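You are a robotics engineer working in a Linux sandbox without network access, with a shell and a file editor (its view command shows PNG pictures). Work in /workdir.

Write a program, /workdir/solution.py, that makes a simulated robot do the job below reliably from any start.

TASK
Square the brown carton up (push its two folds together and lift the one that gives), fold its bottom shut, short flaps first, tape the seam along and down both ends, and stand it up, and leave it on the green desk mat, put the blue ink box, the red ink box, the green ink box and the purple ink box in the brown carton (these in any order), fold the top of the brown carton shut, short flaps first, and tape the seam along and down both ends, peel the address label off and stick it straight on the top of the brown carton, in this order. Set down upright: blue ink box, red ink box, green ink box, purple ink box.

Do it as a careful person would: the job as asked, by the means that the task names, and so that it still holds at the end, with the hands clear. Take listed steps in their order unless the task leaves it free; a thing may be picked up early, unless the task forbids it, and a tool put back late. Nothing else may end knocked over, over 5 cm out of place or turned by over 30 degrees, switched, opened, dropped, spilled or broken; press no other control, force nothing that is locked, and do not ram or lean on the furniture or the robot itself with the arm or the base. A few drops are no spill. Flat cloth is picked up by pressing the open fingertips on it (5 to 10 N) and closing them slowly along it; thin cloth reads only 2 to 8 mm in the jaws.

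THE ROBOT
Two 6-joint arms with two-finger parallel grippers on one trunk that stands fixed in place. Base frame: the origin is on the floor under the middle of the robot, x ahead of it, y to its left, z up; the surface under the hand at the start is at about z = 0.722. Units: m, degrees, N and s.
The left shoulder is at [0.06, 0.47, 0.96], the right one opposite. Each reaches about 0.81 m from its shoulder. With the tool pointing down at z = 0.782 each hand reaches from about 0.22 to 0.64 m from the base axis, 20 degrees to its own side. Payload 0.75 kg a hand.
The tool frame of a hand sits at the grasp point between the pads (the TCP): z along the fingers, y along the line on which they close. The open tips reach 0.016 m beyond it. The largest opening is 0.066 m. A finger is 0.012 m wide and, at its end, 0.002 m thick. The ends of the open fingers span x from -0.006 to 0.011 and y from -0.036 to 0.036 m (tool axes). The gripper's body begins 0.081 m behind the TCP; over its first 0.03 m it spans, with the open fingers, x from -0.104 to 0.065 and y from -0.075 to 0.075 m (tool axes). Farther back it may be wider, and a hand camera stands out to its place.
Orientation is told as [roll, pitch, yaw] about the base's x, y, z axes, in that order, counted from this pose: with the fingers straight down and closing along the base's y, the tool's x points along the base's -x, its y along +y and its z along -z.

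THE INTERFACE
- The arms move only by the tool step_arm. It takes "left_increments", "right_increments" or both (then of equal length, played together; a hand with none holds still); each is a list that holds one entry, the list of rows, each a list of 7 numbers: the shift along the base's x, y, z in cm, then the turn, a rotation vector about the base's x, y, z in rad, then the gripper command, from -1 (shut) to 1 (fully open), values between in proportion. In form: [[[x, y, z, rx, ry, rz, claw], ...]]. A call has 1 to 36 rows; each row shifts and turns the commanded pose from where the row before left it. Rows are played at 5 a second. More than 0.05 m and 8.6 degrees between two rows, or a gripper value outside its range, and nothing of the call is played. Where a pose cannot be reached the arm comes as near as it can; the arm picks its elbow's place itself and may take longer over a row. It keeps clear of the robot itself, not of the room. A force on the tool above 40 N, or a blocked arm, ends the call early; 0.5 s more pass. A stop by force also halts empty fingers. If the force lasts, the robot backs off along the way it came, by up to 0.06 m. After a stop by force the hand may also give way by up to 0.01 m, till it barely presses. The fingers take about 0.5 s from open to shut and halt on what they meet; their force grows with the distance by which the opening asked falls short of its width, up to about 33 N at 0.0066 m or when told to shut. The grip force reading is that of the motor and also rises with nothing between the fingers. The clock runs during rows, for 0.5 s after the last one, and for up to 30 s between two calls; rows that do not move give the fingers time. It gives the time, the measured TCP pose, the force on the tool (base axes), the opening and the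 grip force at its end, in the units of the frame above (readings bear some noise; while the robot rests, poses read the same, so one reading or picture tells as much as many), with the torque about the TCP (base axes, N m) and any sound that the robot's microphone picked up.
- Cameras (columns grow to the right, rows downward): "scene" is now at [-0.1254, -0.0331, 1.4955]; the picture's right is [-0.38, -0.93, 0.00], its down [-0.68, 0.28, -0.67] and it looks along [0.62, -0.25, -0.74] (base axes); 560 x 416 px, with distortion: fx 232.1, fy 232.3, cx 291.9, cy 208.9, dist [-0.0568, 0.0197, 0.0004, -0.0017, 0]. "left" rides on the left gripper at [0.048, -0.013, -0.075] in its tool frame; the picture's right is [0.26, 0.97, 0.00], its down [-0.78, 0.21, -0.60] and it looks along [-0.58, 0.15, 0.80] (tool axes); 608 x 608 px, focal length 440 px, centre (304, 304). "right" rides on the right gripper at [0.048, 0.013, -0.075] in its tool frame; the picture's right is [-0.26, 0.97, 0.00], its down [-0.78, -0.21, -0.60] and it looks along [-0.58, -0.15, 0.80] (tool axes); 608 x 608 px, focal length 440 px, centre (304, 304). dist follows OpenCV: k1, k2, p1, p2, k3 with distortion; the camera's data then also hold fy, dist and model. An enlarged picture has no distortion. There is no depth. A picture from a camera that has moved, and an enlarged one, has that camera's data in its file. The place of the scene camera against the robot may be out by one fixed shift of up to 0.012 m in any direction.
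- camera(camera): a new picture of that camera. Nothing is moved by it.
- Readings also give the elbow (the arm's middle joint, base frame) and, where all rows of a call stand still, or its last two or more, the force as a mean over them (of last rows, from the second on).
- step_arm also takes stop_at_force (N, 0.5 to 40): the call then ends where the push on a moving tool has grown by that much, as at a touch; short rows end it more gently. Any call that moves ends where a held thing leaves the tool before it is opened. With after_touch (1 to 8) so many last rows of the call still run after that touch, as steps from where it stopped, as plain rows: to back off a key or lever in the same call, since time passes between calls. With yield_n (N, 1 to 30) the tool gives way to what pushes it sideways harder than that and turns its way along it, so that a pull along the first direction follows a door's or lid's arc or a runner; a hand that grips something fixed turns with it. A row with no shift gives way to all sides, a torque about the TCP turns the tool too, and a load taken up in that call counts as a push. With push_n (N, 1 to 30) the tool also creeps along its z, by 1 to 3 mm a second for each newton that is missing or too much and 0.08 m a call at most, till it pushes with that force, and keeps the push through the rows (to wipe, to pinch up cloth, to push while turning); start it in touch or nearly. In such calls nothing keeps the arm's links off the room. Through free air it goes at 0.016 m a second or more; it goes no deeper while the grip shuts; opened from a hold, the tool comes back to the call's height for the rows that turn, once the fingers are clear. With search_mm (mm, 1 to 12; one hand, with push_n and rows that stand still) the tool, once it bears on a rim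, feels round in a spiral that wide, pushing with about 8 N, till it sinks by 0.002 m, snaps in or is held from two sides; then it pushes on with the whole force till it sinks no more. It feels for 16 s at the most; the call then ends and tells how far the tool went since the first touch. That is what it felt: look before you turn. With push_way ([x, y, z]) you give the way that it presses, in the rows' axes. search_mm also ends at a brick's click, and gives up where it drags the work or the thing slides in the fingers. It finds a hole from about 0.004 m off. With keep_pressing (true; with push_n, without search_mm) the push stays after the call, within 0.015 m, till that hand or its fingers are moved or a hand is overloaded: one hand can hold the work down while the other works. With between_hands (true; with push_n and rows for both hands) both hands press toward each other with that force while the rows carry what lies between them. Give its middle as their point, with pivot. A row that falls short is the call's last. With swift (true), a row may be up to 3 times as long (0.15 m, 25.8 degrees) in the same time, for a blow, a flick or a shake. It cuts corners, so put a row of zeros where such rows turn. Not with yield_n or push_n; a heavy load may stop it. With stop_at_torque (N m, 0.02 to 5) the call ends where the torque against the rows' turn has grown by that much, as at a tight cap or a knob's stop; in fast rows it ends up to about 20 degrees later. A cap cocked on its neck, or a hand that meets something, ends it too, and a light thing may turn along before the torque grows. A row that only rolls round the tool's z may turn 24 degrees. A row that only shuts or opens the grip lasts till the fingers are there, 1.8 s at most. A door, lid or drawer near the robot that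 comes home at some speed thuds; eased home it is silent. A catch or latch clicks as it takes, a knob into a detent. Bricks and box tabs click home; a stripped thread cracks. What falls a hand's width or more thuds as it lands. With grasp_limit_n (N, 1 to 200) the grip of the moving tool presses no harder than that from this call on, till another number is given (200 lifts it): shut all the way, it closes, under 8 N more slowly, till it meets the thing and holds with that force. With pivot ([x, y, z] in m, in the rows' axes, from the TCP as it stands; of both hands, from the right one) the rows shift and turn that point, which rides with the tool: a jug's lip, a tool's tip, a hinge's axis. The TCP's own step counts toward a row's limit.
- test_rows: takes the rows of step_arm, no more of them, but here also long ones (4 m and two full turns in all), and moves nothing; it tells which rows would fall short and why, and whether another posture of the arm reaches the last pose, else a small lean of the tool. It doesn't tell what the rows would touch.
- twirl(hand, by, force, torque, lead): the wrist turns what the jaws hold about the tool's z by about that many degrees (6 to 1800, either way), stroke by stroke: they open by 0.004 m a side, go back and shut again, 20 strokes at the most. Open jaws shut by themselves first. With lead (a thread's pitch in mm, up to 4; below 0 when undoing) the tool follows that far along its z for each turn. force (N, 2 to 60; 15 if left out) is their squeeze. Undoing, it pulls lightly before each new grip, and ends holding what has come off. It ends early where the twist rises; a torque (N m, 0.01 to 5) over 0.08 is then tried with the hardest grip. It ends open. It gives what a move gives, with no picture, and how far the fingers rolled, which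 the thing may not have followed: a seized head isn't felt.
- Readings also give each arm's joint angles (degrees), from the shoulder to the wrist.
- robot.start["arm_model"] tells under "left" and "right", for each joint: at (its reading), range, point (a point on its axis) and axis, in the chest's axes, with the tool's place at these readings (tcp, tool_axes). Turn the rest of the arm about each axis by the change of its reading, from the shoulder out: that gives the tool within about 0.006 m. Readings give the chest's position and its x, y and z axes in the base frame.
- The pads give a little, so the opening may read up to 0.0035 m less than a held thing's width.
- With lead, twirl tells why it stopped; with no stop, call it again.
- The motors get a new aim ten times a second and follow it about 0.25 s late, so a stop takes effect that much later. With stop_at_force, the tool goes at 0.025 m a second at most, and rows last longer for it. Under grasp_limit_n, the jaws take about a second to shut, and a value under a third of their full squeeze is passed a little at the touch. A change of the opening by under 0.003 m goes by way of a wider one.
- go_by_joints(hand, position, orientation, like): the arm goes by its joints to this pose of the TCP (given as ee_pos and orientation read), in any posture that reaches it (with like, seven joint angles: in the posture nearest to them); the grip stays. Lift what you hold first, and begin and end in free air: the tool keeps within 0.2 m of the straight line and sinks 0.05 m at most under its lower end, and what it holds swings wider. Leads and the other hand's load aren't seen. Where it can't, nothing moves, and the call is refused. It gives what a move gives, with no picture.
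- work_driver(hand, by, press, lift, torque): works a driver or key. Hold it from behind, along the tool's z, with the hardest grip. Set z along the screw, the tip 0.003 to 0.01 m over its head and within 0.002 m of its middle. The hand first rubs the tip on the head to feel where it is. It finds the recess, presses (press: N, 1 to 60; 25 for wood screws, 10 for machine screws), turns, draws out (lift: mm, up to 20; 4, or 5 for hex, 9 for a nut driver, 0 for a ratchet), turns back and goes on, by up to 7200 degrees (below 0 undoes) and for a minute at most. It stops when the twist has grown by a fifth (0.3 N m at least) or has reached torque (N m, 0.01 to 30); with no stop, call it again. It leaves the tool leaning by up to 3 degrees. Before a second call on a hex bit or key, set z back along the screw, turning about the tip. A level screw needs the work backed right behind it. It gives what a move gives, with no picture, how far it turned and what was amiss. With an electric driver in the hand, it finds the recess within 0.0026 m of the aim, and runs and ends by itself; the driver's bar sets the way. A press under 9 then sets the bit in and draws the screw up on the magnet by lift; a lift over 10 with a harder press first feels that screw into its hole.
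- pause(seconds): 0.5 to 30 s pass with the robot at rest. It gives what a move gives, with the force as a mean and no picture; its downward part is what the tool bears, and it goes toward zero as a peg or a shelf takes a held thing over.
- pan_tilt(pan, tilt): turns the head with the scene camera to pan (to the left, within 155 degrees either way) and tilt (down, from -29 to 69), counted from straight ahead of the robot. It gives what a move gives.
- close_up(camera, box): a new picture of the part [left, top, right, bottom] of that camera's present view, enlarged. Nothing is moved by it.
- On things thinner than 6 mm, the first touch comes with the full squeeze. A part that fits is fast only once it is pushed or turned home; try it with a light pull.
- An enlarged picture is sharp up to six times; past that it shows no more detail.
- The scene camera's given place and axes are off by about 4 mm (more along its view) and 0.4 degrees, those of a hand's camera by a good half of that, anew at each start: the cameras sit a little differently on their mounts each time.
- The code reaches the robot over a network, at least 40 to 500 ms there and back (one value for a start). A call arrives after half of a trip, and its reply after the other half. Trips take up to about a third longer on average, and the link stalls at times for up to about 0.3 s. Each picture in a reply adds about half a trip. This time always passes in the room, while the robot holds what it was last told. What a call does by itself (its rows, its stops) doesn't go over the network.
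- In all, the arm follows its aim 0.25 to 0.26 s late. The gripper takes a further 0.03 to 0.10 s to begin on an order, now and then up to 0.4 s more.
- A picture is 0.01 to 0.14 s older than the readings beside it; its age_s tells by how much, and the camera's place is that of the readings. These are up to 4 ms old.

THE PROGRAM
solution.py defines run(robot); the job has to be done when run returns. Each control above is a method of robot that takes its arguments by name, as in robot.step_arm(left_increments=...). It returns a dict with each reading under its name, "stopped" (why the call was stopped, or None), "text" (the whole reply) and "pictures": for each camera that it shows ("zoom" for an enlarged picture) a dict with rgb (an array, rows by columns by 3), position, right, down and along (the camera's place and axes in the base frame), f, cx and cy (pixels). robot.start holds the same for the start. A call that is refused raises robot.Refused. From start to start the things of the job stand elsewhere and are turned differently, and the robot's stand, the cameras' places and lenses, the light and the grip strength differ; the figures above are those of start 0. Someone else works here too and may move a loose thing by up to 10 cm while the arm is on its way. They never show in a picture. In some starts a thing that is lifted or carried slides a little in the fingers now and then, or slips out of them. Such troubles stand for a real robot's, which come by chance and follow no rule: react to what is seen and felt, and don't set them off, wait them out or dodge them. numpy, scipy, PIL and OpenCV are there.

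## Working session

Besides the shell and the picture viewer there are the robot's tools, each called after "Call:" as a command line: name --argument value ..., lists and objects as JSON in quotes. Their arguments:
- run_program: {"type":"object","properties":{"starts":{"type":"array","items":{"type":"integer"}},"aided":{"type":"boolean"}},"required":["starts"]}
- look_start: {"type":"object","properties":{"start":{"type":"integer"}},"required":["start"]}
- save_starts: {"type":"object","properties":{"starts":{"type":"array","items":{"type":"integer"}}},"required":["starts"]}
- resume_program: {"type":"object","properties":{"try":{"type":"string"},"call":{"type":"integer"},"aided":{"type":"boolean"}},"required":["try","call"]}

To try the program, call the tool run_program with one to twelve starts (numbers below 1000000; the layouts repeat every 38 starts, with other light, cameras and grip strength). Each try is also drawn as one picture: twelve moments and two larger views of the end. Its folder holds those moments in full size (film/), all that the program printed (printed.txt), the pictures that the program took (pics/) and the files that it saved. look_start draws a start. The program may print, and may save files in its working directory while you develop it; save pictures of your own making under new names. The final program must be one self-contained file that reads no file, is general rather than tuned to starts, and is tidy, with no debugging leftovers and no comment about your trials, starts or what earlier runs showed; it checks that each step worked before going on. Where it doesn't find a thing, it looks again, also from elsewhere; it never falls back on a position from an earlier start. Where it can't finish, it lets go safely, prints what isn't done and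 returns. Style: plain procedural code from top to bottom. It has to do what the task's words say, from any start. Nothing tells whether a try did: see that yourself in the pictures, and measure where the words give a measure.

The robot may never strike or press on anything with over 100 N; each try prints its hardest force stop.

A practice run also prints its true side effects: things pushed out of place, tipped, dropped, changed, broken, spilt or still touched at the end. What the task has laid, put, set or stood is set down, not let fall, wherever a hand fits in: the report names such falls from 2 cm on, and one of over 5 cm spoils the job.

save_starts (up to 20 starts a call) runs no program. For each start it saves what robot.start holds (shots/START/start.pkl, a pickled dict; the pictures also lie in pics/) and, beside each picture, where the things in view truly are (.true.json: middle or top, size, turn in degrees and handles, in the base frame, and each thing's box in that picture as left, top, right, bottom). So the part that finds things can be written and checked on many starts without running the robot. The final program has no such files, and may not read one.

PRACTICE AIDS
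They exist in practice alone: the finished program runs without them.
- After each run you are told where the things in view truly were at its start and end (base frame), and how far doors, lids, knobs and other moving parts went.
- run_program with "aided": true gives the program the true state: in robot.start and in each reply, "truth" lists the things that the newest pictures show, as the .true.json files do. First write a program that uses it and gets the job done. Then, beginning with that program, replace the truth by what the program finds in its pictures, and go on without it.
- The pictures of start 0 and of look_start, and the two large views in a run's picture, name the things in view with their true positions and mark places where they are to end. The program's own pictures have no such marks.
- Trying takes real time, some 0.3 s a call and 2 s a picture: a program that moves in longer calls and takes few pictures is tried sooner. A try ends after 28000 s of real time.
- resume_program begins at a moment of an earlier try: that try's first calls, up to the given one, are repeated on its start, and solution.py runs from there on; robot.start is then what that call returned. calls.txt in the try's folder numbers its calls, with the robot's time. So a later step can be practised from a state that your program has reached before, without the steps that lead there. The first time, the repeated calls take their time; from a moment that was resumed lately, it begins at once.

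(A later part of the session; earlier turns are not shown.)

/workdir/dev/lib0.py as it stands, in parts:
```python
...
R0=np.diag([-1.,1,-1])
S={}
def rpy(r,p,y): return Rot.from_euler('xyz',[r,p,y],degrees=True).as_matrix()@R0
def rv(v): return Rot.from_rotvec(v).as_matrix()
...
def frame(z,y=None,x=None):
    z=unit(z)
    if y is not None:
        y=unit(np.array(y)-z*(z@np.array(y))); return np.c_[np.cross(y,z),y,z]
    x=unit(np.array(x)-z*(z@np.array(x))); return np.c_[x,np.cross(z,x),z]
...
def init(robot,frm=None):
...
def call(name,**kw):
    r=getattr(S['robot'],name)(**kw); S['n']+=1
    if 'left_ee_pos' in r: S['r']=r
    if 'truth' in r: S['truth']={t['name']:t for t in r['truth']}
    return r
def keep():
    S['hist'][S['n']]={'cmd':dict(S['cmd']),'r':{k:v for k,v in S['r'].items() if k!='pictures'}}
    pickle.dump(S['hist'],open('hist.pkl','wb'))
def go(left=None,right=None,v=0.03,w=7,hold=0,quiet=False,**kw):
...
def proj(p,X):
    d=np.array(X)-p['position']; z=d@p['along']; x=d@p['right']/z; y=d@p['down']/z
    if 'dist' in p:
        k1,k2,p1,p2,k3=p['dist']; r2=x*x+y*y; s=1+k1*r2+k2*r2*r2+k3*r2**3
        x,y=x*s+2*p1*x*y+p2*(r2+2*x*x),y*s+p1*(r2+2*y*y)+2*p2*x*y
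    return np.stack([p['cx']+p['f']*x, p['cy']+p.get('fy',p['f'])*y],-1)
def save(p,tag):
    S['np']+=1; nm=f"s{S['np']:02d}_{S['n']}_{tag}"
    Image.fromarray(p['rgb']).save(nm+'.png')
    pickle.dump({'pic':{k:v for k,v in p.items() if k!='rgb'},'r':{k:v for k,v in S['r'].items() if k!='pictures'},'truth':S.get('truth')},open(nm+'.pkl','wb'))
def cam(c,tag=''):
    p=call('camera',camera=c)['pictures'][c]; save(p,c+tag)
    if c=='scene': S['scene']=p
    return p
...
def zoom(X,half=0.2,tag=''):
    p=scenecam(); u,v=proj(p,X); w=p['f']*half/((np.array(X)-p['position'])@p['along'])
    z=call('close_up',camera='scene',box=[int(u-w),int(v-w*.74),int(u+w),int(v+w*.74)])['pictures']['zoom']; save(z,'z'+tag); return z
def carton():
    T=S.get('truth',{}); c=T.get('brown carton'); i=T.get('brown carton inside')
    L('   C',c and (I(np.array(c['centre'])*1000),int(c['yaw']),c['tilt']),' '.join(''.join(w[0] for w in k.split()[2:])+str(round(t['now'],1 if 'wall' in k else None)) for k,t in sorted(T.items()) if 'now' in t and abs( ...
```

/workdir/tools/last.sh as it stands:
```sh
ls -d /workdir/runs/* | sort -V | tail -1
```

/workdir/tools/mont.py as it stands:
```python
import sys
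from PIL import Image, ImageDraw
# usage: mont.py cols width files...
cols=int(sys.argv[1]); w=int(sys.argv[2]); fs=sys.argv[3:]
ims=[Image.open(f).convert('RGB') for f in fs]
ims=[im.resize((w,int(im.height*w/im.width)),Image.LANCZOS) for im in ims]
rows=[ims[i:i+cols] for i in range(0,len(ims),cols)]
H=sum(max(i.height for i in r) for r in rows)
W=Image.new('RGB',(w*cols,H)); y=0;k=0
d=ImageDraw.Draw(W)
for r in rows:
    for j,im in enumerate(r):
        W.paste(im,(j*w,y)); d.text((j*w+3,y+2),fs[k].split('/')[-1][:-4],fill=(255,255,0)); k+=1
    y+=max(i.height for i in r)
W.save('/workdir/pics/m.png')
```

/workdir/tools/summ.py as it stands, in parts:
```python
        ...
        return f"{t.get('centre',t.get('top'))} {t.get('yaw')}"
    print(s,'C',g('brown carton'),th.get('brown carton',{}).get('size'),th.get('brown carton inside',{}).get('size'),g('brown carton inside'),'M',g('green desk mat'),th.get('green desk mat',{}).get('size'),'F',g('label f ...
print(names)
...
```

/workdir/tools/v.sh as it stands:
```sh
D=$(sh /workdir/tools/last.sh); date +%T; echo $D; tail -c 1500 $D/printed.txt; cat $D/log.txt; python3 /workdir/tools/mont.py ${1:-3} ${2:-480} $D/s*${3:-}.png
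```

```bash
cd /workdir; cat > tools/truth.py <<'E'
import json,numpy as np
def truth(s):
    th={}
    for c in ['scene','left','right']:
        for t in json.load(open(f'/workdir/shots/{s%38}/pics/000_{c}.true.json'))['things']: th[t['name']]=t
    return th
E
cat > tools/plot.py <<'E'
import sys; sys.path.insert(0,'/workdir/tools')
from truth import *
import cv2
k=260; W,H=230,160
im=np.full((H*6,W*7,3),255,np.uint8)
for s in range(38):
    T=truth(s); ox,oy=W*(s%7),H*(s//7)
    def P(p): return (int(ox+(0.36-p[1])*k),int(oy+(0.78-p[0])*k))
    def rect(c,sz,yaw,col,th=1):
        a=np.radians(yaw); u=np.array([np.cos(a),np.sin(a)]); w=np.array([-u[1],u[0]]); c=np.array(c[:2])
        cv2.polylines(im,[np.array([P(c+i*u*sz[0]/2+j*w*sz[1]/2) for i,j in((1,1),(1,-1),(-1,-1),(-1,1))])],True,col,th,cv2.LINE_AA)
    m=T['green desk mat']; rect(m['top'],m['size'],m['yaw'],(0,140,0))
    i=T['brown carton inside']; a=np.radians(i['yaw']); u=np.array([np.cos(a),np.sin(a)]); w=np.array([-u[1],u[0]])
    rect(np.array(i['top'][:2])+0.05*w+0.07*u,(0.34,0.25),i['yaw'],(30,100,160))
    for n,c in (('blue',(255,0,0)),('red',(0,0,255)),('green',(0,200,0)),('purple',(160,0,160))):
        t=T[n+' ink box']; rect(t['centre'],t['size'],t['yaw'],c)
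    if 'address label' in T:
        t=T['address label']; a=np.radians(t['yaw']); rect(t['centre'],t['size'],t['yaw'],(120,120,120)); rect(np.array(t['centre'][:2])+0.04*np.array([-np.sin(a),np.cos(a)]),(0.12,0.118),t['yaw'],(0,0,0))
    cv2.drawMarker(im,P((0.4,0)),(0,0,0),cv2.MARKER_CROSS,6); cv2.putText(im,str(s),(ox+W-25,oy+14),0,0.45,(0,0,0)); cv2.rectangle(im,(ox,oy),(ox+W,oy+H),(200,200,200))
cv2.imwrite('/workdir/pics/m1.png',im)
E
python3 tools/plot.py
cat > solution.py <<'E'
import sys; sys.path.insert(0,'/workdir/dev')
from lib0 import *
def run(robot):
    init(robot,('006_start20',22))
    save(call('close_up',camera='left',box=[380,200,560,380])['pictures']['zoom'],'a')
    save(call('close_up',camera='left',box=[60,110,240,290])['pictures']['zoom'],'a')
    p=S['cmd']['right'][0]
    go(right=[(p+[0,-0.01,0.06],),(np.array([0.33,-0.385,0.755]),frame([0.5,0.45,-0.75],x=[0,0,-1]))])
    pic=cam('right'); u,v=proj(pic,[0.357,-0.366,0.731])
    save(call('close_up',camera='right',box=[int(u-90),int(v-90),int(u+90),int(v+90)])['pictures']['zoom'],'a')
E
```

```text
(no output)
```

Call:
resume_program --try "006_start20" --call 22

```text
start 20: the program crashed; ended at 21 s after 5 calls; force stops 0; side effects: ink carton left is still touched; picture: runs/009_start20/film.png
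truly, at the start (base frame, m): brown carton middle [0.415, -0.135, 0.724], turned -91.0 degrees; green desk mat top [0.47, -0.14, 0.722], turned -90.0 degrees; blue ink box middle [0.368, 0.08, 0.752], turned -18.0 degrees; brown carton inside top [0.366, -0.134, 0.795], turned -91.0 degrees; red ink box middle [0.355, 0.149, 0.751], turned -1.0 degrees; green ink box middle [0.445, 0.112, 0.751], turned -93.0 degrees; purple ink box middle [0.465, 0.204, 0.751], turned -164.0 degrees; address label middle [0.583, 0.143, 0.795], turned -93.0 degrees; brown carton left wall middle [0.416, -0.105, 0.73], turned to 2.0 degrees (shut 90.0, open 0.0); brown carton left bottom flap middle [0.329, -0.103, 0.73], turned to 0.0 degrees (shut 90.0, open 0.0); brown carton front bottom flap middle [0.324, -0.133, 0.724], turned to 0.0 degrees (shut 90.0, open 0.0); brown carton left top flap middle [0.504, -0.107, 0.73], turned to 0.0 degrees (shut 90.0, open 0.0); brown carton back wall middle [0.412, -0.275, 0.733], turned to 178.0 degrees (shut 90.0, open 0.0); brown carton front top flap middle [0.507, -0.137, 0.724], turned to 0.0 degrees (shut 90.0, open 0.0); brown carton back bottom flap middle [0.321, -0.273, 0.733], turned to 0.0 degrees (shut 90.0, open 0.0); brown carton back top flap middle [0.503, -0.277, 0.733], turned to 0.0 degrees (shut 90.0, open 0.0)
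truly, at the end (base frame, m): brown carton middle [0.416, -0.128, 0.724], turned -91.0 degrees; green desk mat top [0.47, -0.14, 0.722], turned -90.0 degrees; blue ink box middle [0.362, 0.081, 0.742], turned 1.0 degrees; brown carton inside top [0.366, -0.127, 0.795], turned -91.0 degrees; red ink box middle [0.355, 0.149, 0.751], turned -1.0 degrees; green ink box middle [0.445, 0.112, 0.751], turned -93.0 degrees; purple ink box middle [0.465, 0.204, 0.751], turned -164.0 degrees; address label middle [0.583, 0.143, 0.795], turned -93.0 degrees; brown carton left wall middle [0.417, -0.098, 0.73], turned to 2.0 degrees (shut 90.0, open 0.0); brown carton left top flap middle [0.504, -0.1, 0.73], turned to 0.0 degrees (shut 90.0, open 0.0); brown carton left bottom flap middle [0.329, -0.096, 0.73], turned to 0.0 degrees (shut 90.0, open 0.0); brown carton back bottom flap middle [0.321, -0.266, 0.733], turned to 0.0 degrees (shut 90.0, open 0.0); brown carton back wall middle [0.413, -0.268, 0.733], turned to 178.0 degrees (shut 90.0, open 0.0); brown carton front top flap middle [0.507, -0.13, 0.724], turned to 0.0 degrees (shut 90.0, open 0.0); brown carton front bottom flap middle [0.325, -0.126, 0.724], turned to 0.0 degrees (shut 90.0, open 0.0); brown carton back top flap middle [0.504, -0.27, 0.733], turned to 0.0 degrees (shut 90.0, open 0.0)
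truly, parts that move: brown carton left wall turns from 90 (shut) to 0 (open) degrees: 2 at the start, 2 to 2 on the way, 2 at the end; brown carton left bottom flap turns from 90 (shut) to 0 (open) degrees: 0 at the start, 0 to 0 on the way, 0 at the end; brown carton front bottom flap turns from 90 (shut) to 0 (open) degrees: 0 at the start, 0 to 0 on the way, 0 at the end; brown carton left top flap turns from 90 (shut) to 0 (open) degrees: 0 at the start, 0 to 0 on the way, 0 at the end; brown carton back wall turns from 90 (shut) to 0 (open) degrees: 178 at the start, 178 to 178 on the way, 178 at the end; brown carton front top flap turns from 90 (shut) to 0 (open) degrees: 0 at the start, 0 to 0 on the way, 0 at the end; brown carton back bottom flap turns from 90 (shut) to 0 (open) degrees: 0 at the start, 0 to 0 on the way, 0 at the end; brown carton back top flap turns from 90 (shut) to 0 (open) degrees: 0 at the start, 0 to 0 on the way, 0 at the end
Traceback (most recent call last):
  File "solution.py", line 10, in run
    save(call('close_up',camera='right',box=[int(u-90),int(v-90),int(u+90),int(v+90)])['pictures']['zoom'],'a')
         ~~~~^^^^^^^^^^^^^^^^^^^^^^^^^^^^^^^^^^^^^^^^^^^^^^^^^^^^^^^^^^^^^^^^^^^^^^^^^
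  File "/workdir/dev/lib0.py", line 32, in call
    r=getattr(S['robot'],name)(**kw); S['n']+=1
Refused: -16 is not a number from 0 to 608
```

```bash
sh /workdir/tools/v.sh 4 380
```

```text
02:23:04
/workdir/runs/009_start20
Traceback (most recent call last):
  File "solution.py", line 10, in run
    save(call('close_up',camera='right',box=[int(u-90),int(v-90),int(u+90),int(v+90)])['pictures']['zoom'],'a')
         ~~~~^^^^^^^^^^^^^^^^^^^^^^^^^^^^^^^^^^^^^^^^^^^^^^^^^^^^^^^^^^^^^^^^^^^^^^^^^
  File "/workdir/dev/lib0.py", line 32, in call
    r=getattr(S['robot'],name)(**kw); S['n']+=1
Refused: -16 is not a number from 0 to 608
25 r p 367 -382 780 e 37 3 25 | 10 23 -60 F 6 2 -4 g 66.0
  !! None ['right hand out of reach, approached as far as the arm can: row 14 (row 14: joint 6 at its end (1 is at the shoulder); short by 0.004 m and 4.0 degrees)']
```

View /workdir/pics/m.png

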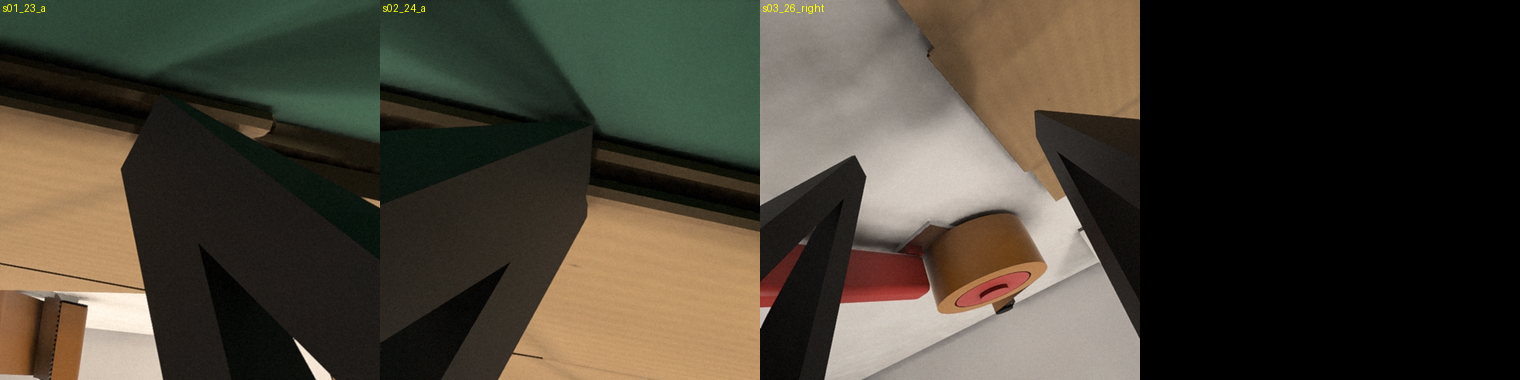

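View /workdir/pics/m1.png

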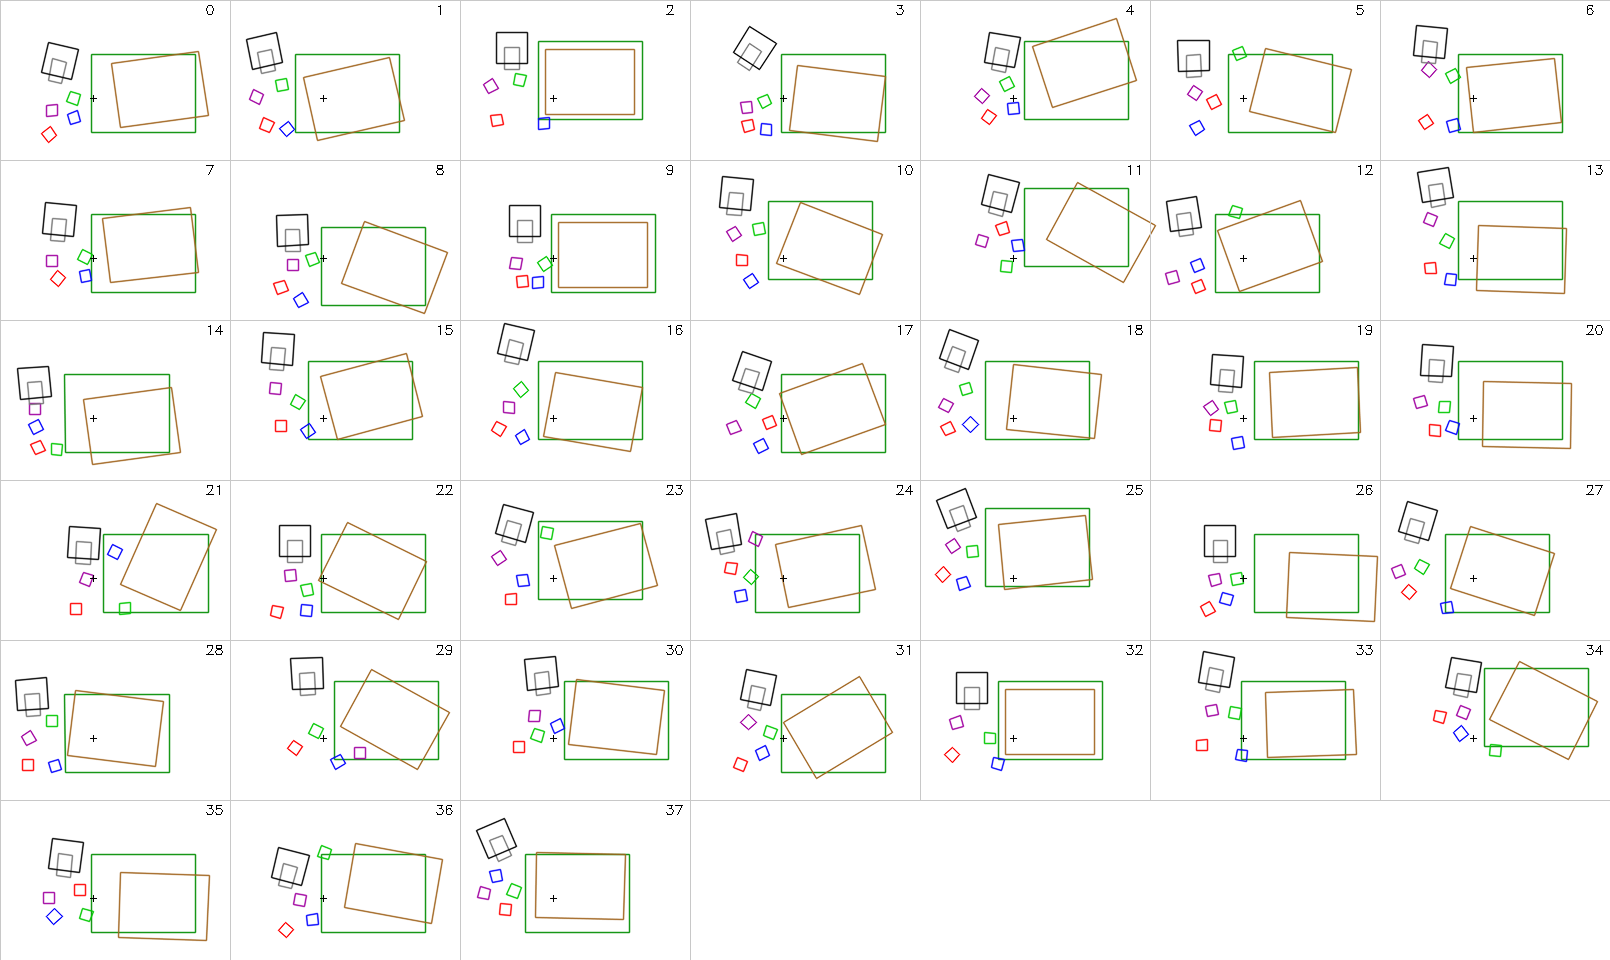

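```bash
cd /workdir; cat >> dev/lib0.py <<'E'
Z=np.array([0,0,1.])
def tip(p,R,g=None): return (np.array(p)-0.016*R[:,2],R,g)
def cd(a): return np.cos(np.radians(a))
def sd(a): return np.sin(np.radians(a))
E
cat > solution.py <<'E'
import sys; sys.path.insert(0,'/workdir/dev')
from lib0 import *
def run(robot):
    init(robot)
    call('pan_tilt',pan=-10,tilt=52)
    S['truth']={t['name']:t for t in robot.start['truth']}
    for la,lb in ((22,22),(35,22),(22,35),(35,35),(10,10)):
        c=S['truth']['brown carton']; a=c['yaw']; u=np.array([cd(a),sd(a),0]); w=np.cross(Z,u)
        O=np.array(c['centre']); O[2]=0.722
        A=O-0.1*u; B=O+0.1*u; C=B+0.14*u
        RL=frame(u*sd(la)-Z*cd(la),x=u); RR=frame(-u*sd(lb)-Z*cd(lb),x=-u)
        go(left=[tip(A-0.025*u+0.08*Z,RL),tip(A-0.025*u-0.003*Z,RL)],right=[tip(C+0.025*u+0.08*Z,RR),tip(C+0.025*u-0.005*Z,RR)])
        for sq in (0.0,0.015,0.03,0.045):
            go(left=tip(A+(0.3*sq-0.008)*u-0.003*Z,RL),right=tip(C+(0.008-sq)*u-0.003*Z,RR),hold=4,v=0.01)
            zoom(B,0.3); carton()
            if S['truth']['brown carton left wall']['now']>4: 
                cam('left');cam('right'); return
        go(left=tip(A-0.025*u,RL),right=tip(C+0.025*u,RR)); zoom(B,0.3)
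E
```

```text
(no output)
```

Call:
run_program --starts '[18]' --aided true

```text
start 18: the program ran to its end; ended at 66 s after 56 calls; force stops 0; side effects: none; picture: runs/010_start18/film.png
truly, at the start (base frame, m): brown carton middle [0.472, -0.085, 0.724], turned -96.0 degrees; green desk mat top [0.47, -0.09, 0.722], turned -90.0 degrees; blue ink box middle [0.378, 0.166, 0.751], turned 46.0 degrees; brown carton inside top [0.423, -0.08, 0.795], turned -96.0 degrees; red ink box middle [0.362, 0.252, 0.751], turned -64.0 degrees; green ink box middle [0.514, 0.183, 0.751], turned -73.0 degrees; purple ink box middle [0.451, 0.26, 0.751], turned 61.0 degrees; address label middle [0.629, 0.224, 0.795], turned -110.0 degrees; brown carton left bottom flap middle [0.389, -0.046, 0.73], turned to 0.0 degrees (shut 90.0, open 0.0); brown carton front bottom flap middle [0.382, -0.076, 0.724], turned to 0.0 degrees (shut 90.0, open 0.0); brown carton left wall middle [0.476, -0.056, 0.73], turned to 2.0 degrees (shut 90.0, open 0.0); brown carton back bottom flap middle [0.367, -0.215, 0.733], turned to 0.0 degrees (shut 90.0, open 0.0); brown carton back wall middle [0.457, -0.225, 0.733], turned to 178.0 degrees (shut 90.0, open 0.0); brown carton left top flap middle [0.563, -0.065, 0.73], turned to 0.0 degrees (shut 90.0, open 0.0); brown carton front top flap middle [0.563, -0.095, 0.724], turned to 0.0 degrees (shut 90.0, open 0.0); brown carton back top flap middle [0.548, -0.234, 0.733], turned to 0.0 degrees (shut 90.0, open 0.0)
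truly, at the end (base frame, m): brown carton middle [0.472, -0.085, 0.724], turned -96.0 degrees; green desk mat top [0.47, -0.09, 0.722], turned -90.0 degrees; blue ink box middle [0.378, 0.166, 0.751], turned 46.0 degrees; brown carton inside top [0.423, -0.08, 0.795], turned -96.0 degrees; red ink box middle [0.362, 0.252, 0.751], turned -64.0 degrees; green ink box middle [0.529, 0.138, 0.751], turned -72.0 degrees; purple ink box middle [0.451, 0.26, 0.751], turned 61.0 degrees; address label middle [0.629, 0.224, 0.795], turned -110.0 degrees; brown carton left wall middle [0.475, -0.055, 0.73], turned to 2.0 degrees (shut 90.0, open 0.0); brown carton back wall middle [0.457, -0.224, 0.733], turned to 178.0 degrees (shut 90.0, open 0.0); brown carton left bottom flap middle [0.388, -0.046, 0.73], turned to 0.0 degrees (shut 90.0, open 0.0); red tape gun middle [0.471, -0.463, 0.749], turned -7.0 degrees; brown carton right bottom flap middle [0.367, -0.245, 0.726], turned to -0.0 degrees (shut 90.0, open 0.0); brown carton left top flap middle [0.562, -0.064, 0.73], turned to 0.0 degrees (shut 90.0, open 0.0); brown carton back top flap middle [0.548, -0.234, 0.733], turned to 0.0 degrees (shut 90.0, open 0.0); brown carton front bottom flap middle [0.381, -0.075, 0.724], turned to 0.0 degrees (shut 90.0, open 0.0)
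truly, parts that move: brown carton left bottom flap turns from 90 (shut) to 0 (open) degrees: 0 at the start, 0 to 0 on the way, 0 at the end; brown carton front bottom flap turns from 90 (shut) to 0 (open) degrees: 0 at the start, 0 to 0 on the way, 0 at the end; brown carton left wall turns from 90 (shut) to 0 (open) degrees: 2 at the start, 2 to 2 on the way, 2 at the end; brown carton back bottom flap turns from 90 (shut) to 0 (open) degrees: 0 at the start, 0 to 0 on the way, 0 at the end; brown carton back wall turns from 90 (shut) to 0 (open) degrees: 178 at the start, 178 to 178 on the way, 178 at the end; brown carton left top flap turns from 90 (shut) to 0 (open) degrees: 0 at the start, 0 to 0 on the way, 0 at the end; brown carton front top flap turns from 90 (shut) to 0 (open) degrees: 0 at the start, 0 to 0 on the way, 0 at the end; brown carton back top flap turns from 90 (shut) to 0 (open) degrees: 0 at the start, 0 to 0 on the way, 0 at the end
```

```bash
sh /workdir/tools/v.sh 4 380
```

```text
02:27:27
/workdir/runs/010_start18
2 l p 484 50 732 e -2 5 -2 | 2 0 0 F -9 7 5 g 65.6
2 r p 450 -337 760 e 6 18 28 | 0 -4 4 F -5 5 23 g 65.9
3 l p 482 32 736 e -2 4 2 | 2 0 0 F -10 8 3 g 65.9
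3 r p 446 -321 756 e 1 16 22 | 0 -3 4 F -2 0 -1 g 65.9
   C ('472 -85 724', -96, 0) bw178.0 lw2.0
5 l p 483 29 735 e 0 5 1 | 2 0 0 F -10 8 3 g 65.9
5 r p 450 -306 760 e 3 17 26 | 0 -4 4 F -4 -2 3 g 65.9
   C ('472 -85 724', -96, 0) bw178.0 lw2.0
7 l p 483 24 736 e 0 5 2 | 2 0 1 F -10 8 3 g 65.9
7 r p 451 -291 759 e 3 17 25 | 0 -4 4 F -6 -1 3 g 65.9
   C ('472 -85 724', -96, 0) bw178.0 lw2.0
9 l p 482 20 736 e -1 5 2 | 2 0 0 F -9 9 4 g 65.9
9 r p 453 -276 759 e 3 16 25 | 0 -4 4 F -5 -1 2 g 65.9
   C ('472 -85 724', -96, 0) bw178.0 lw2.0
11 l p 476 38 732 e -10 -7 -5 | 2 0 -1 F 10 -11 -2 g 65.9
11 r p 447 -337 754 e 3 17 17 | 0 -3 4 F 6 1 -6 g 65.9
13 l p 494 50 761 e 8 1 29 | 1 0 3 F -14 11 30 g 65.9
13 r p 450 -336 760 e 6 19 29 | 0 -4 4 F 1 1 2 g 65.9
14 l p 504 41 762 e 20 9 30 | 0 -1 4 F -10 11 26 g 65.9
14 r p 448 -320 760 e 3 18 26 | 0 -4 4 F -4 -2 4 g 65.9
   C ('472 -85 724', -96, 0) bw178.0 lw2.0
16 l p 506 40 762 e 22 12 29 | 0 -1 4 F -11 12 26 g 65.9
16 r p 449 -305 760 e 2 17 26 | 0 -4 4 F -6 -2 3 g 65.9
   C ('472 -85 724', -96, 0) bw178.0 lw2.0
18 l p 507 37 762 e 24 14 29 | 0 -1 4 F -10 12 25 g 65.9
18 r p 452 -291 760 e 3 17 27 | 0 -4 4 F -5 -2 4 g 65.9
   C ('472 -85 724', -96, 0) bw178.0 lw2.0
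20 l p 509 34 762 e 26 15 29 | 0 -2 4 F -9 11 25 g 65.9
20 r p 453 -276 759 e 2 17 26 | 0 -4 4 F -5 -2 4 g 65.9
   C ('472 -85 724', -96, 0) bw178.0 lw2.0
22 l p 496 44 762 e 10 -4 27 | 0 -3 0 F 4 -3 19 g 65.9
22 r p 447 -337 755 e 3 17 18 | 0 -3 4 F 7 2 -6 g 65.9
24 l p 486 51 739 e 1 6 5 | 1 0 0 F -3 3 3 g 65.9
24 r p 450 -338 759 e 7 19 29 | -1 -5 3 F -2 -1 3 g 65.9
25 l p 483 33 736 e -1 4 2 | 2 0 0 F -10 8 4 g 65.9
25 r p 448 -323 759 e 3 18 27 | 0 -4 3 F -5 -1 2 g 65.9
   C ('472 -85 724', -96, 0) bw178.0 lw2.0
27 l p 484 29 736 e 0 5 2 | 1 0 0 F -10 8 3 g 65.9
27 r p 450 -308 760 e 3 18 27 | 0 -4 3 F -4 -2 3 g 65.9
   C ('472 -85 724', -96, 0) bw178.0 lw2.0
29 l p 484 25 736 e 1 6 2 | 1 0 0 F -11 9 3 g 65.9
29 r p 451 -293 760 e 3 18 28 | 0 -4 3 F -4 0 3 g 65.9
   C ('472 -85 724', -96, 0) bw178.0 lw2.0
31 l p 484 21 736 e 1 6 2 | 1 0 0 F -9 9 3 g 65.9
31 r p 453 -279 758 e 3 17 26 | 0 -4 3 F -5 -1 4 g 65.9
   C ('472 -85 724', -96, 0) bw178.0 lw2.0
33 l p 477 40 732 e -9 -5 -5 | 2 0 -1 F 11 -11 -2 g 65.9
33 r p 447 -339 754 e 4 19 19 | -1 -4 3 F 6 1 -6 g 65.9
35 l p 486 53 735 e 0 5 2 | 2 0 0 F -8 5 3 g 65.9
35 r p 448 -338 759 e 5 19 29 | 0 -5 3 F 0 0 2 g 65.9
36 l p 487 38 734 e 3 7 2 | 2 0 1 F -9 6 4 g 65.9
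36 r p 447 -322 758 e 2 19 26 | 0 -4 3 F -4 -1 3 g 65.9
   C ('472 -85 724', -96, 0) bw178.0 lw2.0
38 l p 489 35 734 e 5 8 2 | 2 0 1 F -9 7 4 g 65.9
38 r p 450 -308 759 e 3 17 27 | 0 -4 3 F -5 0 4 g 65.9
   C ('472 -85 724', -96, 0) bw178.0 lw2.0
40 l p 488 30 735 e 4 7 3 | 2 0 1 F -4 4 4 g 65.9
40 r p 452 -294 760 e 4 17 27 | 0 -4 3 F -4 -1 4 g 65.9
   C ('472 -85 724', -96, 0) bw178.0 lw2.0
42 l p 486 26 735 e 4 8 3 | 2 0 1 F -8 6 4 g 65.9
42 r p 453 -280 758 e 3 17 26 | 0 -4 3 F -4 -2 3 g 65.9
   C ('472 -85 724', -96, 0) bw178.0 lw2.0
44 l p 477 44 728 e -9 -4 -7 | 2 0 -1 F 8 -7 -3 g 65.9
44 r p 448 -341 754 e 5 17 19 | -1 -4 3 F 6 0 -6 g 65.9
46 l p 487 44 740 e 2 2 5 | 1 -1 0 F 1 -2 3 g 65.9
46 r p 451 -333 762 e 7 18 29 | 0 -3 5 F 1 0 3 g 65.9
47 l p 484 29 735 e 1 4 0 | 2 0 0 F -11 11 3 g 65.9
47 r p 450 -316 762 e 4 18 27 | 0 -3 5 F -6 -1 2 g 65.9
   C ('472 -85 724', -96, 0) bw178.0 lw2.0
49 l p 484 27 736 e 1 6 1 | 2 0 0 F -11 11 2 g 65.9
49 r p 452 -301 762 e 5 18 27 | 0 -3 5 F -6 -2 1 g 65.9
   C ('472 -85 724', -96, 0) bw178.0 lw2.0
51 l p 484 27 736 e 1 11 1 | 2 0 0 F -11 11 3 g 65.9
51 r p 453 -295 761 e 4 10 26 | 0 -3 5 F -6 -2 2 g 65.9
  !! None ['left hand out of reach, approached as far as the arm can: row 1 (row 1: joint 2 at its end (1 is at the shoulder); short by 0.003 m and 0.0 degrees)']
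   C ('472 -85 724', -96, 0) bw178.0 lw2.0
53 l p 482 24 737 e 0 12 2 | 2 0 0 F -9 9 3 g 65.9
53 r p 454 -280 762 e 4 10 27 | 0 -3 5 F -5 -2 2 g 65.9
   C ('472 -85 724', -96, 0) bw178.0 lw2.0
55 l p 476 41 735 e -10 -1 -3 | 1 0 -2 F 9 -11 0 g 65.9
55 r p 446 -340 756 e 2 11 19 | -1 -2 5 F 8 3 -4 g 65.9
```

```bash
cd /workdir; python3 -c "
import pickle
h=pickle.load(open('runs/010_start18/hist.pkl','rb'))
print(h[3]['r']['text']); print([k for k in h[3]['r']])"; python3 tools/mont.py 2 500 runs/010_start18/s0[15]*png
```

```text
clock: 7.8
left_ee_pos: [0.4815, 0.0324, 0.7358]
left_orientation: [0.2, 20.3, 84.4]
left_ft_force: [-9.7, 8.0, 3.1]
left_mean force: [-9.47, 7.91, 2.99]
left_torque: [-0.16, -0.03, 0.07]
left_finger_gap: 0.0659
left_grip_force: 0.0
left_joint angles: [40.7, 62.0, 0.0, 52.6, 20.5, 55.3, 114.7]
left_elbow: [0.282, 0.279, 1.0481]
right_ee_pos: [0.4462, -0.3213, 0.7562]
right_orientation: [3.4, 21.8, -90.5]
right_ft_force: [-2.4, -0.3, -1.4]
right_mean force: [-2.63, -0.45, -1.44]
right_torque: [0.03, 0.0, -0.04]
right_finger_gap: 0.0659
right_grip_force: 0.0
right_joint angles: [11.3, 31.3, 0.0, 113.2, 39.3, 33.7, 69.7]
right_elbow: [0.2628, -0.4301, 1.1848]
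left joints allow a turn about the tool's z of: [290.0, -60.0]
right joints allow a turn about the tool's z of: [100.0, -240.0]
chest position: [-0.0001, 0.0, 0.9599]
chest axes: [[1.0, 0.0, 0.0], [0.0, 1.0, 0.0], [0.0, 0.0, 1.0]]
head pan, tilt: [-10.0, 52.1]
['stopped', 'text', 'clock', 'left_ee_pos', 'left_orientation', 'left_ft_force', 'left_mean force', 'left_torque', 'left_finger_gap', 'left_grip_force', 'left_joint angles', 'left_elbow', 'right_ee_pos', 'right_orientation', 'right_ft_force', 'right_mean force', 'right_torque', 'right_finger_gap', 'right_grip_force', 'right_joint angles', 'right_elbow', "left joints allow a turn about the tool's z of", "right joints allow a turn about the tool's z of", 'chest position', 'chest axes', 'head pan, tilt', 'truth']
```

View /workdir/pics/m.png

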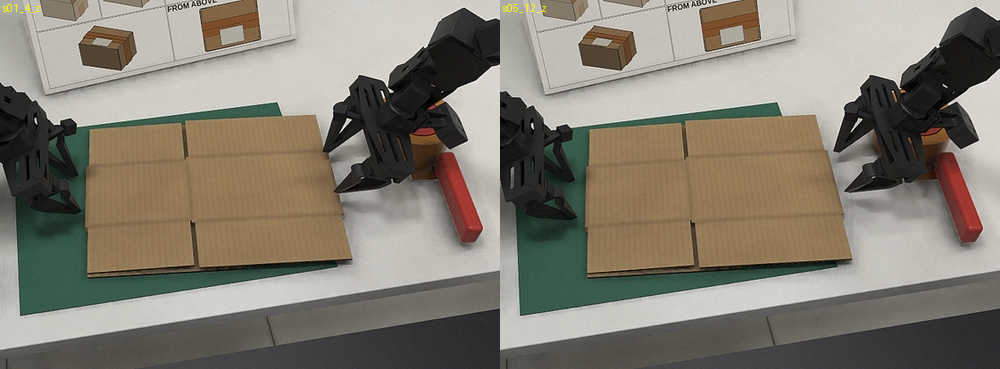

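```bash
cd /workdir; python3 -c "
import pickle
h=pickle.load(open('runs/010_start18/hist.pkl','rb'))
print([l for l in h[2]['r']['text'].split('\n') if not l.startswith(('left','chest'))]); print(h[2]['cmd']['right'][0],h[3]['cmd']['right'][0])
d=pickle.load(open('shots/18/start.pkl','rb')); print(d['right_ee_pos'],d['right_orientation'],d['left_ee_pos'])"; head -3 runs/010_start18/calls.txt
```

```text
['clock: 5.5', 'right_ee_pos: [0.4498, -0.3366, 0.7603]', 'right_orientation: [4.3, 22.0, -90.3]', 'right_ft_force: [-5.3, 5.4, 22.6]', 'right_torque: [-0.17, -0.48, 0.33]', 'right_finger_gap: 0.0659', 'right_grip_force: 0.0', 'right_joint angles: [8.9, 30.5, 0.0, 113.7, 39.6, 34.1, 67.2]', 'right_elbow: [0.2611, -0.4381, 1.1881]', "right joints allow a turn about the tool's z of: [100.0, -240.0]", 'head pan, tilt: [-10.0, 52.1]']
[ 0.44367344 -0.35450917  0.73183494] [ 0.44545043 -0.3376023   0.73383494]
[0.3483, -0.0539, 0.9864] [-0.8, 0.5, 0.2] [0.3707, 0.2542, 1.0542]
1 1.2 s pan_tilt
2 5.5 s step_arm
3 7.8 s step_arm
```

```bash
cd /workdir; cat > dev/kin.py <<'E'
import numpy as np, pickle
from scipy.spatial.transform import Rotation as Rot
np.set_printoptions(precision=3,suppress=True,linewidth=200)
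IDX=[0,1,3,4,5,6]
def rod(a,t):
    K=np.array([[0,-a[2],a[1]],[a[2],0,-a[0]],[-a[1],a[0],0]]); return np.eye(3)+np.sin(t)*K+(1-np.cos(t))*K@K
def fkm(m,q):
    R=np.eye(3); t=np.array([0,0,0.96]); ax=[];pt=[]
    for k,i in enumerate(IDX):
        a=np.array(m['axis'][i]); a=a/np.linalg.norm(a); p=np.array(m['point'][i])
        ax.append(R@a); pt.append(R@p+t)
        Q=rod(a,np.radians(q[k]-m['at'][i])); t=t+R@(p-Q@p); R=R@Q
    return R@np.array(m['tcp'])+t, R@np.array(m['tool_axes']).T, np.array(ax), np.array(pt)
E
cat > tools/k1.py <<'E'
import sys; sys.path[:0]=['/workdir/dev','/workdir/tools']
from kin import *; from lib0 import rpy,log,rv; import glob,json
from scipy.optimize import least_squares
for s in (0,9,18):
  M=pickle.load(open(f'shots/{s}/start.pkl','rb'))['arm_model']
  for h in ('left','right'):
    p,R,ax,pt=fkm(M[h],[0,0,90,0,0,0]); print(s,h,p, pt[[1,2,4]].ravel())
    if s==0: print(R.round(2).tolist(),ax.round(2).tolist())
X=[];Y=[];E=[]
for run in ('005_start9','006_start20','008_start20'):
    H=pickle.load(open(f'runs/{run}/hist.pkl','rb'))
    for n,st in H.items():
      if st['r']['stopped']: continue
      for h in ('left','right'):
        r=st['r']; q=np.array(r[h+'_joint angles'])[IDX]; p,R,ax,pt=fkm(M[h],q)
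        J=np.r_[np.cross(ax,p-pt).T,ax.T]; pm=np.array(r[h+'_ee_pos']); Rm=rpy(*r[h+'_orientation'])
        E.append(np.r_[(p-pm)*1000,np.degrees(log(R@Rm.T))])
        c=st['cmd'][h]; X.append(np.linalg.solve(J,np.r_[pm-c[0],log(Rm@c[1].T)])); Y.append(J.T@np.r_[r[h+'_ft_force'],r[h+'_torque']])
X=np.array(X);Y=np.array(Y); print('fk err',np.mean(E,0),np.std(E,0))
for i in range(6):
    k=np.polyfit(X[:,i],Y[:,i],1); print(i,k,np.std(Y[:,i]-np.polyval(k,X[:,i])).round(3),np.std(Y[:,i]).round(3))
for c in ('left','scene'):
  out=[]
  for s in range(38):
    d=pickle.load(open(f'shots/{s}/start.pkl','rb')); P=d['pictures'][c]
    from lib0 import proj
    th=[t for t in json.load(open(f'shots/{s}/pics/000_{c}.true.json'))['things'] if 'ink' in t['name'] and 'box' in t and min(t['box'])>1 and max(t['box'])<605]
    e=[]
    for t in th:
        a=np.radians(t['yaw']); Q=rv([0,0,a]); C=np.array([[i,j,k] for i in(-.5,.5) for j in(-.5,.5) for k in (-.5,.5)])*t['size']@Q.T+t['centre']
        uv=proj(P,C); b=np.r_[uv.min(0),uv.max(0)]-t['box']; e.append((b[:2]+b[2:])/2)
    if e: out.append(np.mean(e,0))
  print(c,len(out),np.mean(out,0),np.std(out,0))
E
python3 tools/k1.py
```

```text
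0 left [0.6194 0.4701 1.26  ] [0.06   0.47   0.96   0.1196 0.47   1.26   0.4196 0.47   1.26  ]
[[0.0, -0.0, 1.0], [-0.0, 1.0, 0.0], [-1.0, -0.0, 0.0]] [[0.0, 0.0, -1.0], [-0.0, 1.0, 0.0], [-0.0, 1.0, 0.0], [-1.0, -0.0, 0.0], [-0.0, 1.0, -0.0], [-1.0, -0.0, 0.0]]
0 right [ 0.6193 -0.47    1.2601] [ 0.06   -0.47    0.96    0.1196 -0.47    1.26    0.4196 -0.47    1.26  ]
[[0.0, -0.0, 1.0], [0.0, 1.0, 0.0], [-1.0, 0.0, 0.0]] [[0.0, 0.0, 1.0], [-0.0, 1.0, 0.0], [-0.0, 1.0, 0.0], [1.0, -0.0, 0.0], [0.0, 1.0, -0.0], [1.0, 0.0, 0.0]]
9 left [0.6192 0.4699 1.2602] [0.06   0.47   0.96   0.1195 0.47   1.26   0.4195 0.47   1.26  ]
9 right [ 0.6192 -0.47    1.2601] [ 0.06   -0.47    0.96    0.1195 -0.47    1.26    0.4195 -0.47    1.26  ]
18 left [0.6193 0.47   1.2601] [0.06   0.47   0.96   0.1196 0.47   1.26   0.4195 0.4699 1.26  ]
18 right [ 0.6194 -0.47    1.2599] [ 0.06   -0.47    0.96    0.1195 -0.47    1.2599  0.4197 -0.47    1.26  ]
fk err [-0.0245 -0.0155 -0.0451 -0.0001 -0.009  -0.0026] [0.2735 0.2326 0.2602 0.0408 0.0496 0.0517]
0 [74.3316  0.0577] 0.847 1.739
1 [203.139   -0.3775] 3.127 4.576
2 [159.2356  -0.2311] 1.672 2.649
3 [32.6234  0.3877] 0.605 0.906
4 [58.0834 -0.2504] 0.982 1.245
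5 [ 7.9949 -0.0569] 0.122 0.315
left 34 [-2.2032  2.8729] [14.9417 17.8111]
scene 38 [0.1918 0.6032] [2.2992 2.098 ]
```

```bash
cd /workdir; cat >> dev/kin.py <<'E'
def Rx(t): c,s=np.cos(t),np.sin(t); return np.array([[1,0,0],[0,c,-s],[0,s,c]])
def Ry(t): c,s=np.cos(t),np.sin(t); return np.array([[c,0,s],[0,1,0],[-s,0,c]])
def Rz(t): c,s=np.cos(t),np.sin(t); return np.array([[c,-s,0],[s,c,0],[0,0,1]])
SH={'left':np.array([0.06,0.47,0.96]),'right':np.array([0.06,-0.47,0.96])}
SIGN={'left':np.array([-1,1,1,-1,1,-1.]),'right':np.ones(6)}
TT=np.array([[0,0,1.],[0,1,0],[-1,0,0]])
LO=np.radians([-175,-104,2,-175,-105,-175]); HI=np.radians([175,70,178,175,126,175])
UP=np.array([0.0595,0,0.3])
def qread(h,r): return np.radians(np.array(r[h+'_joint angles'])[IDX])*SIGN[h]
def like(h,q): d=np.degrees(q)*SIGN[h]; return [float(x) for x in (d[0],d[1],0,*d[2:])]
def fk(h,q,full=False):
    R1=Rz(q[0]); R2=R1@Ry(q[1]); R3=R2@Ry(q[2]-np.pi/2); R4=R3@Rx(q[3]); R5=R4@Ry(q[4]); R=R5@Rx(q[5])@TT
    e=SH[h]+R2@UP; w=e+0.3*R3[:,0]; p=w+0.1998*R[:,2]
    if not full: return p,R
    ax=np.array([R1[:,2],R1[:,1],R1[:,1],R3[:,0],R4[:,1],R5[:,0]]); pt=np.array([SH[h],SH[h],e,w,w,w])
    return p,R,ax,pt
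def jac(h,q):
    p,R,ax,pt=fk(h,q,True); return np.r_[np.cross(ax,p-pt).T,ax.T]
def ik(h,p,R,near=None,flip=False):
    w=p-0.1998*R[:,2]-SH[h]; q1=np.arctan2(w[1],w[0]); r=np.hypot(w[0],w[1]); d=np.hypot(r,w[2]); a=np.linalg.norm(UP)
    if d>a+0.3-1e-4 or d<0.05: return None
    el=np.arctan2(w[2],r); e1=el+np.arccos((a*a+d*d-0.09)/(2*a*d)); e2=el-np.arccos((0.09+d*d-a*a)/(0.6*d))
    q2=np.arctan2(0.3,0.0595)-e1; q3=np.pi/2-q2-e2
    M=(Rz(q1)@Ry(-e2)).T@R@TT.T
    q5=np.arccos(np.clip(M[0,0],-1,1)); q4=np.arctan2(M[1,0],-M[2,0]); q6=np.arctan2(M[0,1],M[0,2])
    wrap=lambda x:(x+np.pi)%(2*np.pi)-np.pi
    s=[np.array([q1,q2,q3,q4,q5,q6]),np.array([q1,q2,q3,wrap(q4+np.pi),-q5,wrap(q6+np.pi)])]
    if near is None: return s[int(flip)]
    s=[near+wrap(x-near) for x in s]
    return min(s,key=lambda x:np.abs(x-near).sum())
def margin(q): return -99 if q is None else np.degrees(min((q-LO).min(),(HI-q).min()))
E
cat >> dev/lib0.py <<'E'
from kin import fk,ik,margin,like,qread,jac,SH
def ori(R): return [float(x) for x in Rot.from_matrix(R@R0).as_euler('xyz',degrees=True)]
def jump(h,p,R,flip=False):
    q=ik(h,np.array(p),R,flip=flip)
    r=call('go_by_joints',hand=h,position=[float(x) for x in p],orientation=ori(R),like=like(h,q))
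    S['cmd'][h]=(np.array(p,float),R,S['cmd'][h][2]); keep(); return r
E
cat > solution.py <<'E'
import sys; sys.path.insert(0,'/workdir/dev')
from lib0 import *
def run(robot):
    init(robot)
    T={t['name']:t for t in robot.start['truth']}; M=np.array(T['green desk mat']['top'])
    call('pan_tilt',pan=-10,tilt=52)
    park={'left':([0.3,0.5,1.1],rpy(0,0,0)),'right':([0.3,-0.7,1.1],rpy(0,0,0))}
    go(**park,quiet=True); zoom(M,0.36); cam('scene')
    g=np.random.default_rng(1)
    for h in ('left','right'):
        k=0
        while k<22:
            R=rv(g.normal(size=3)*[0.5,0.5,0])@rpy(0,0,g.uniform(-180,180))
            al=R@[-0.58,0.15 if h=='left' else -0.15,0.8]
            if al[2]>-0.55: continue
            p=M+g.normal(size=3)*[0.02,0.03,0]-al*g.uniform(0.3,0.45)-R@[0.048,0,-0.075]
            q=ik(h,p,R)
            if margin(q)<8 or p[2]<0.88 or p[0]<0.25 or p[0]>M[0]+0.1 or (p-0.2*R[:,2])[2]<0.97 or (p-0.2*R[:,2])[0]>M[0]+0.12 or q[4]<0.3: continue
            try: jump(h,p,R)
            except robot.Refused as e: continue
            k+=1
            go(**{h:(p+g.normal(size=3)*0.01,rv(g.normal(size=3)*0.05)@R)},quiet=True,hold=3); cam(h)
        jump(h,*park[h])
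E
```

```text
(no output)
```

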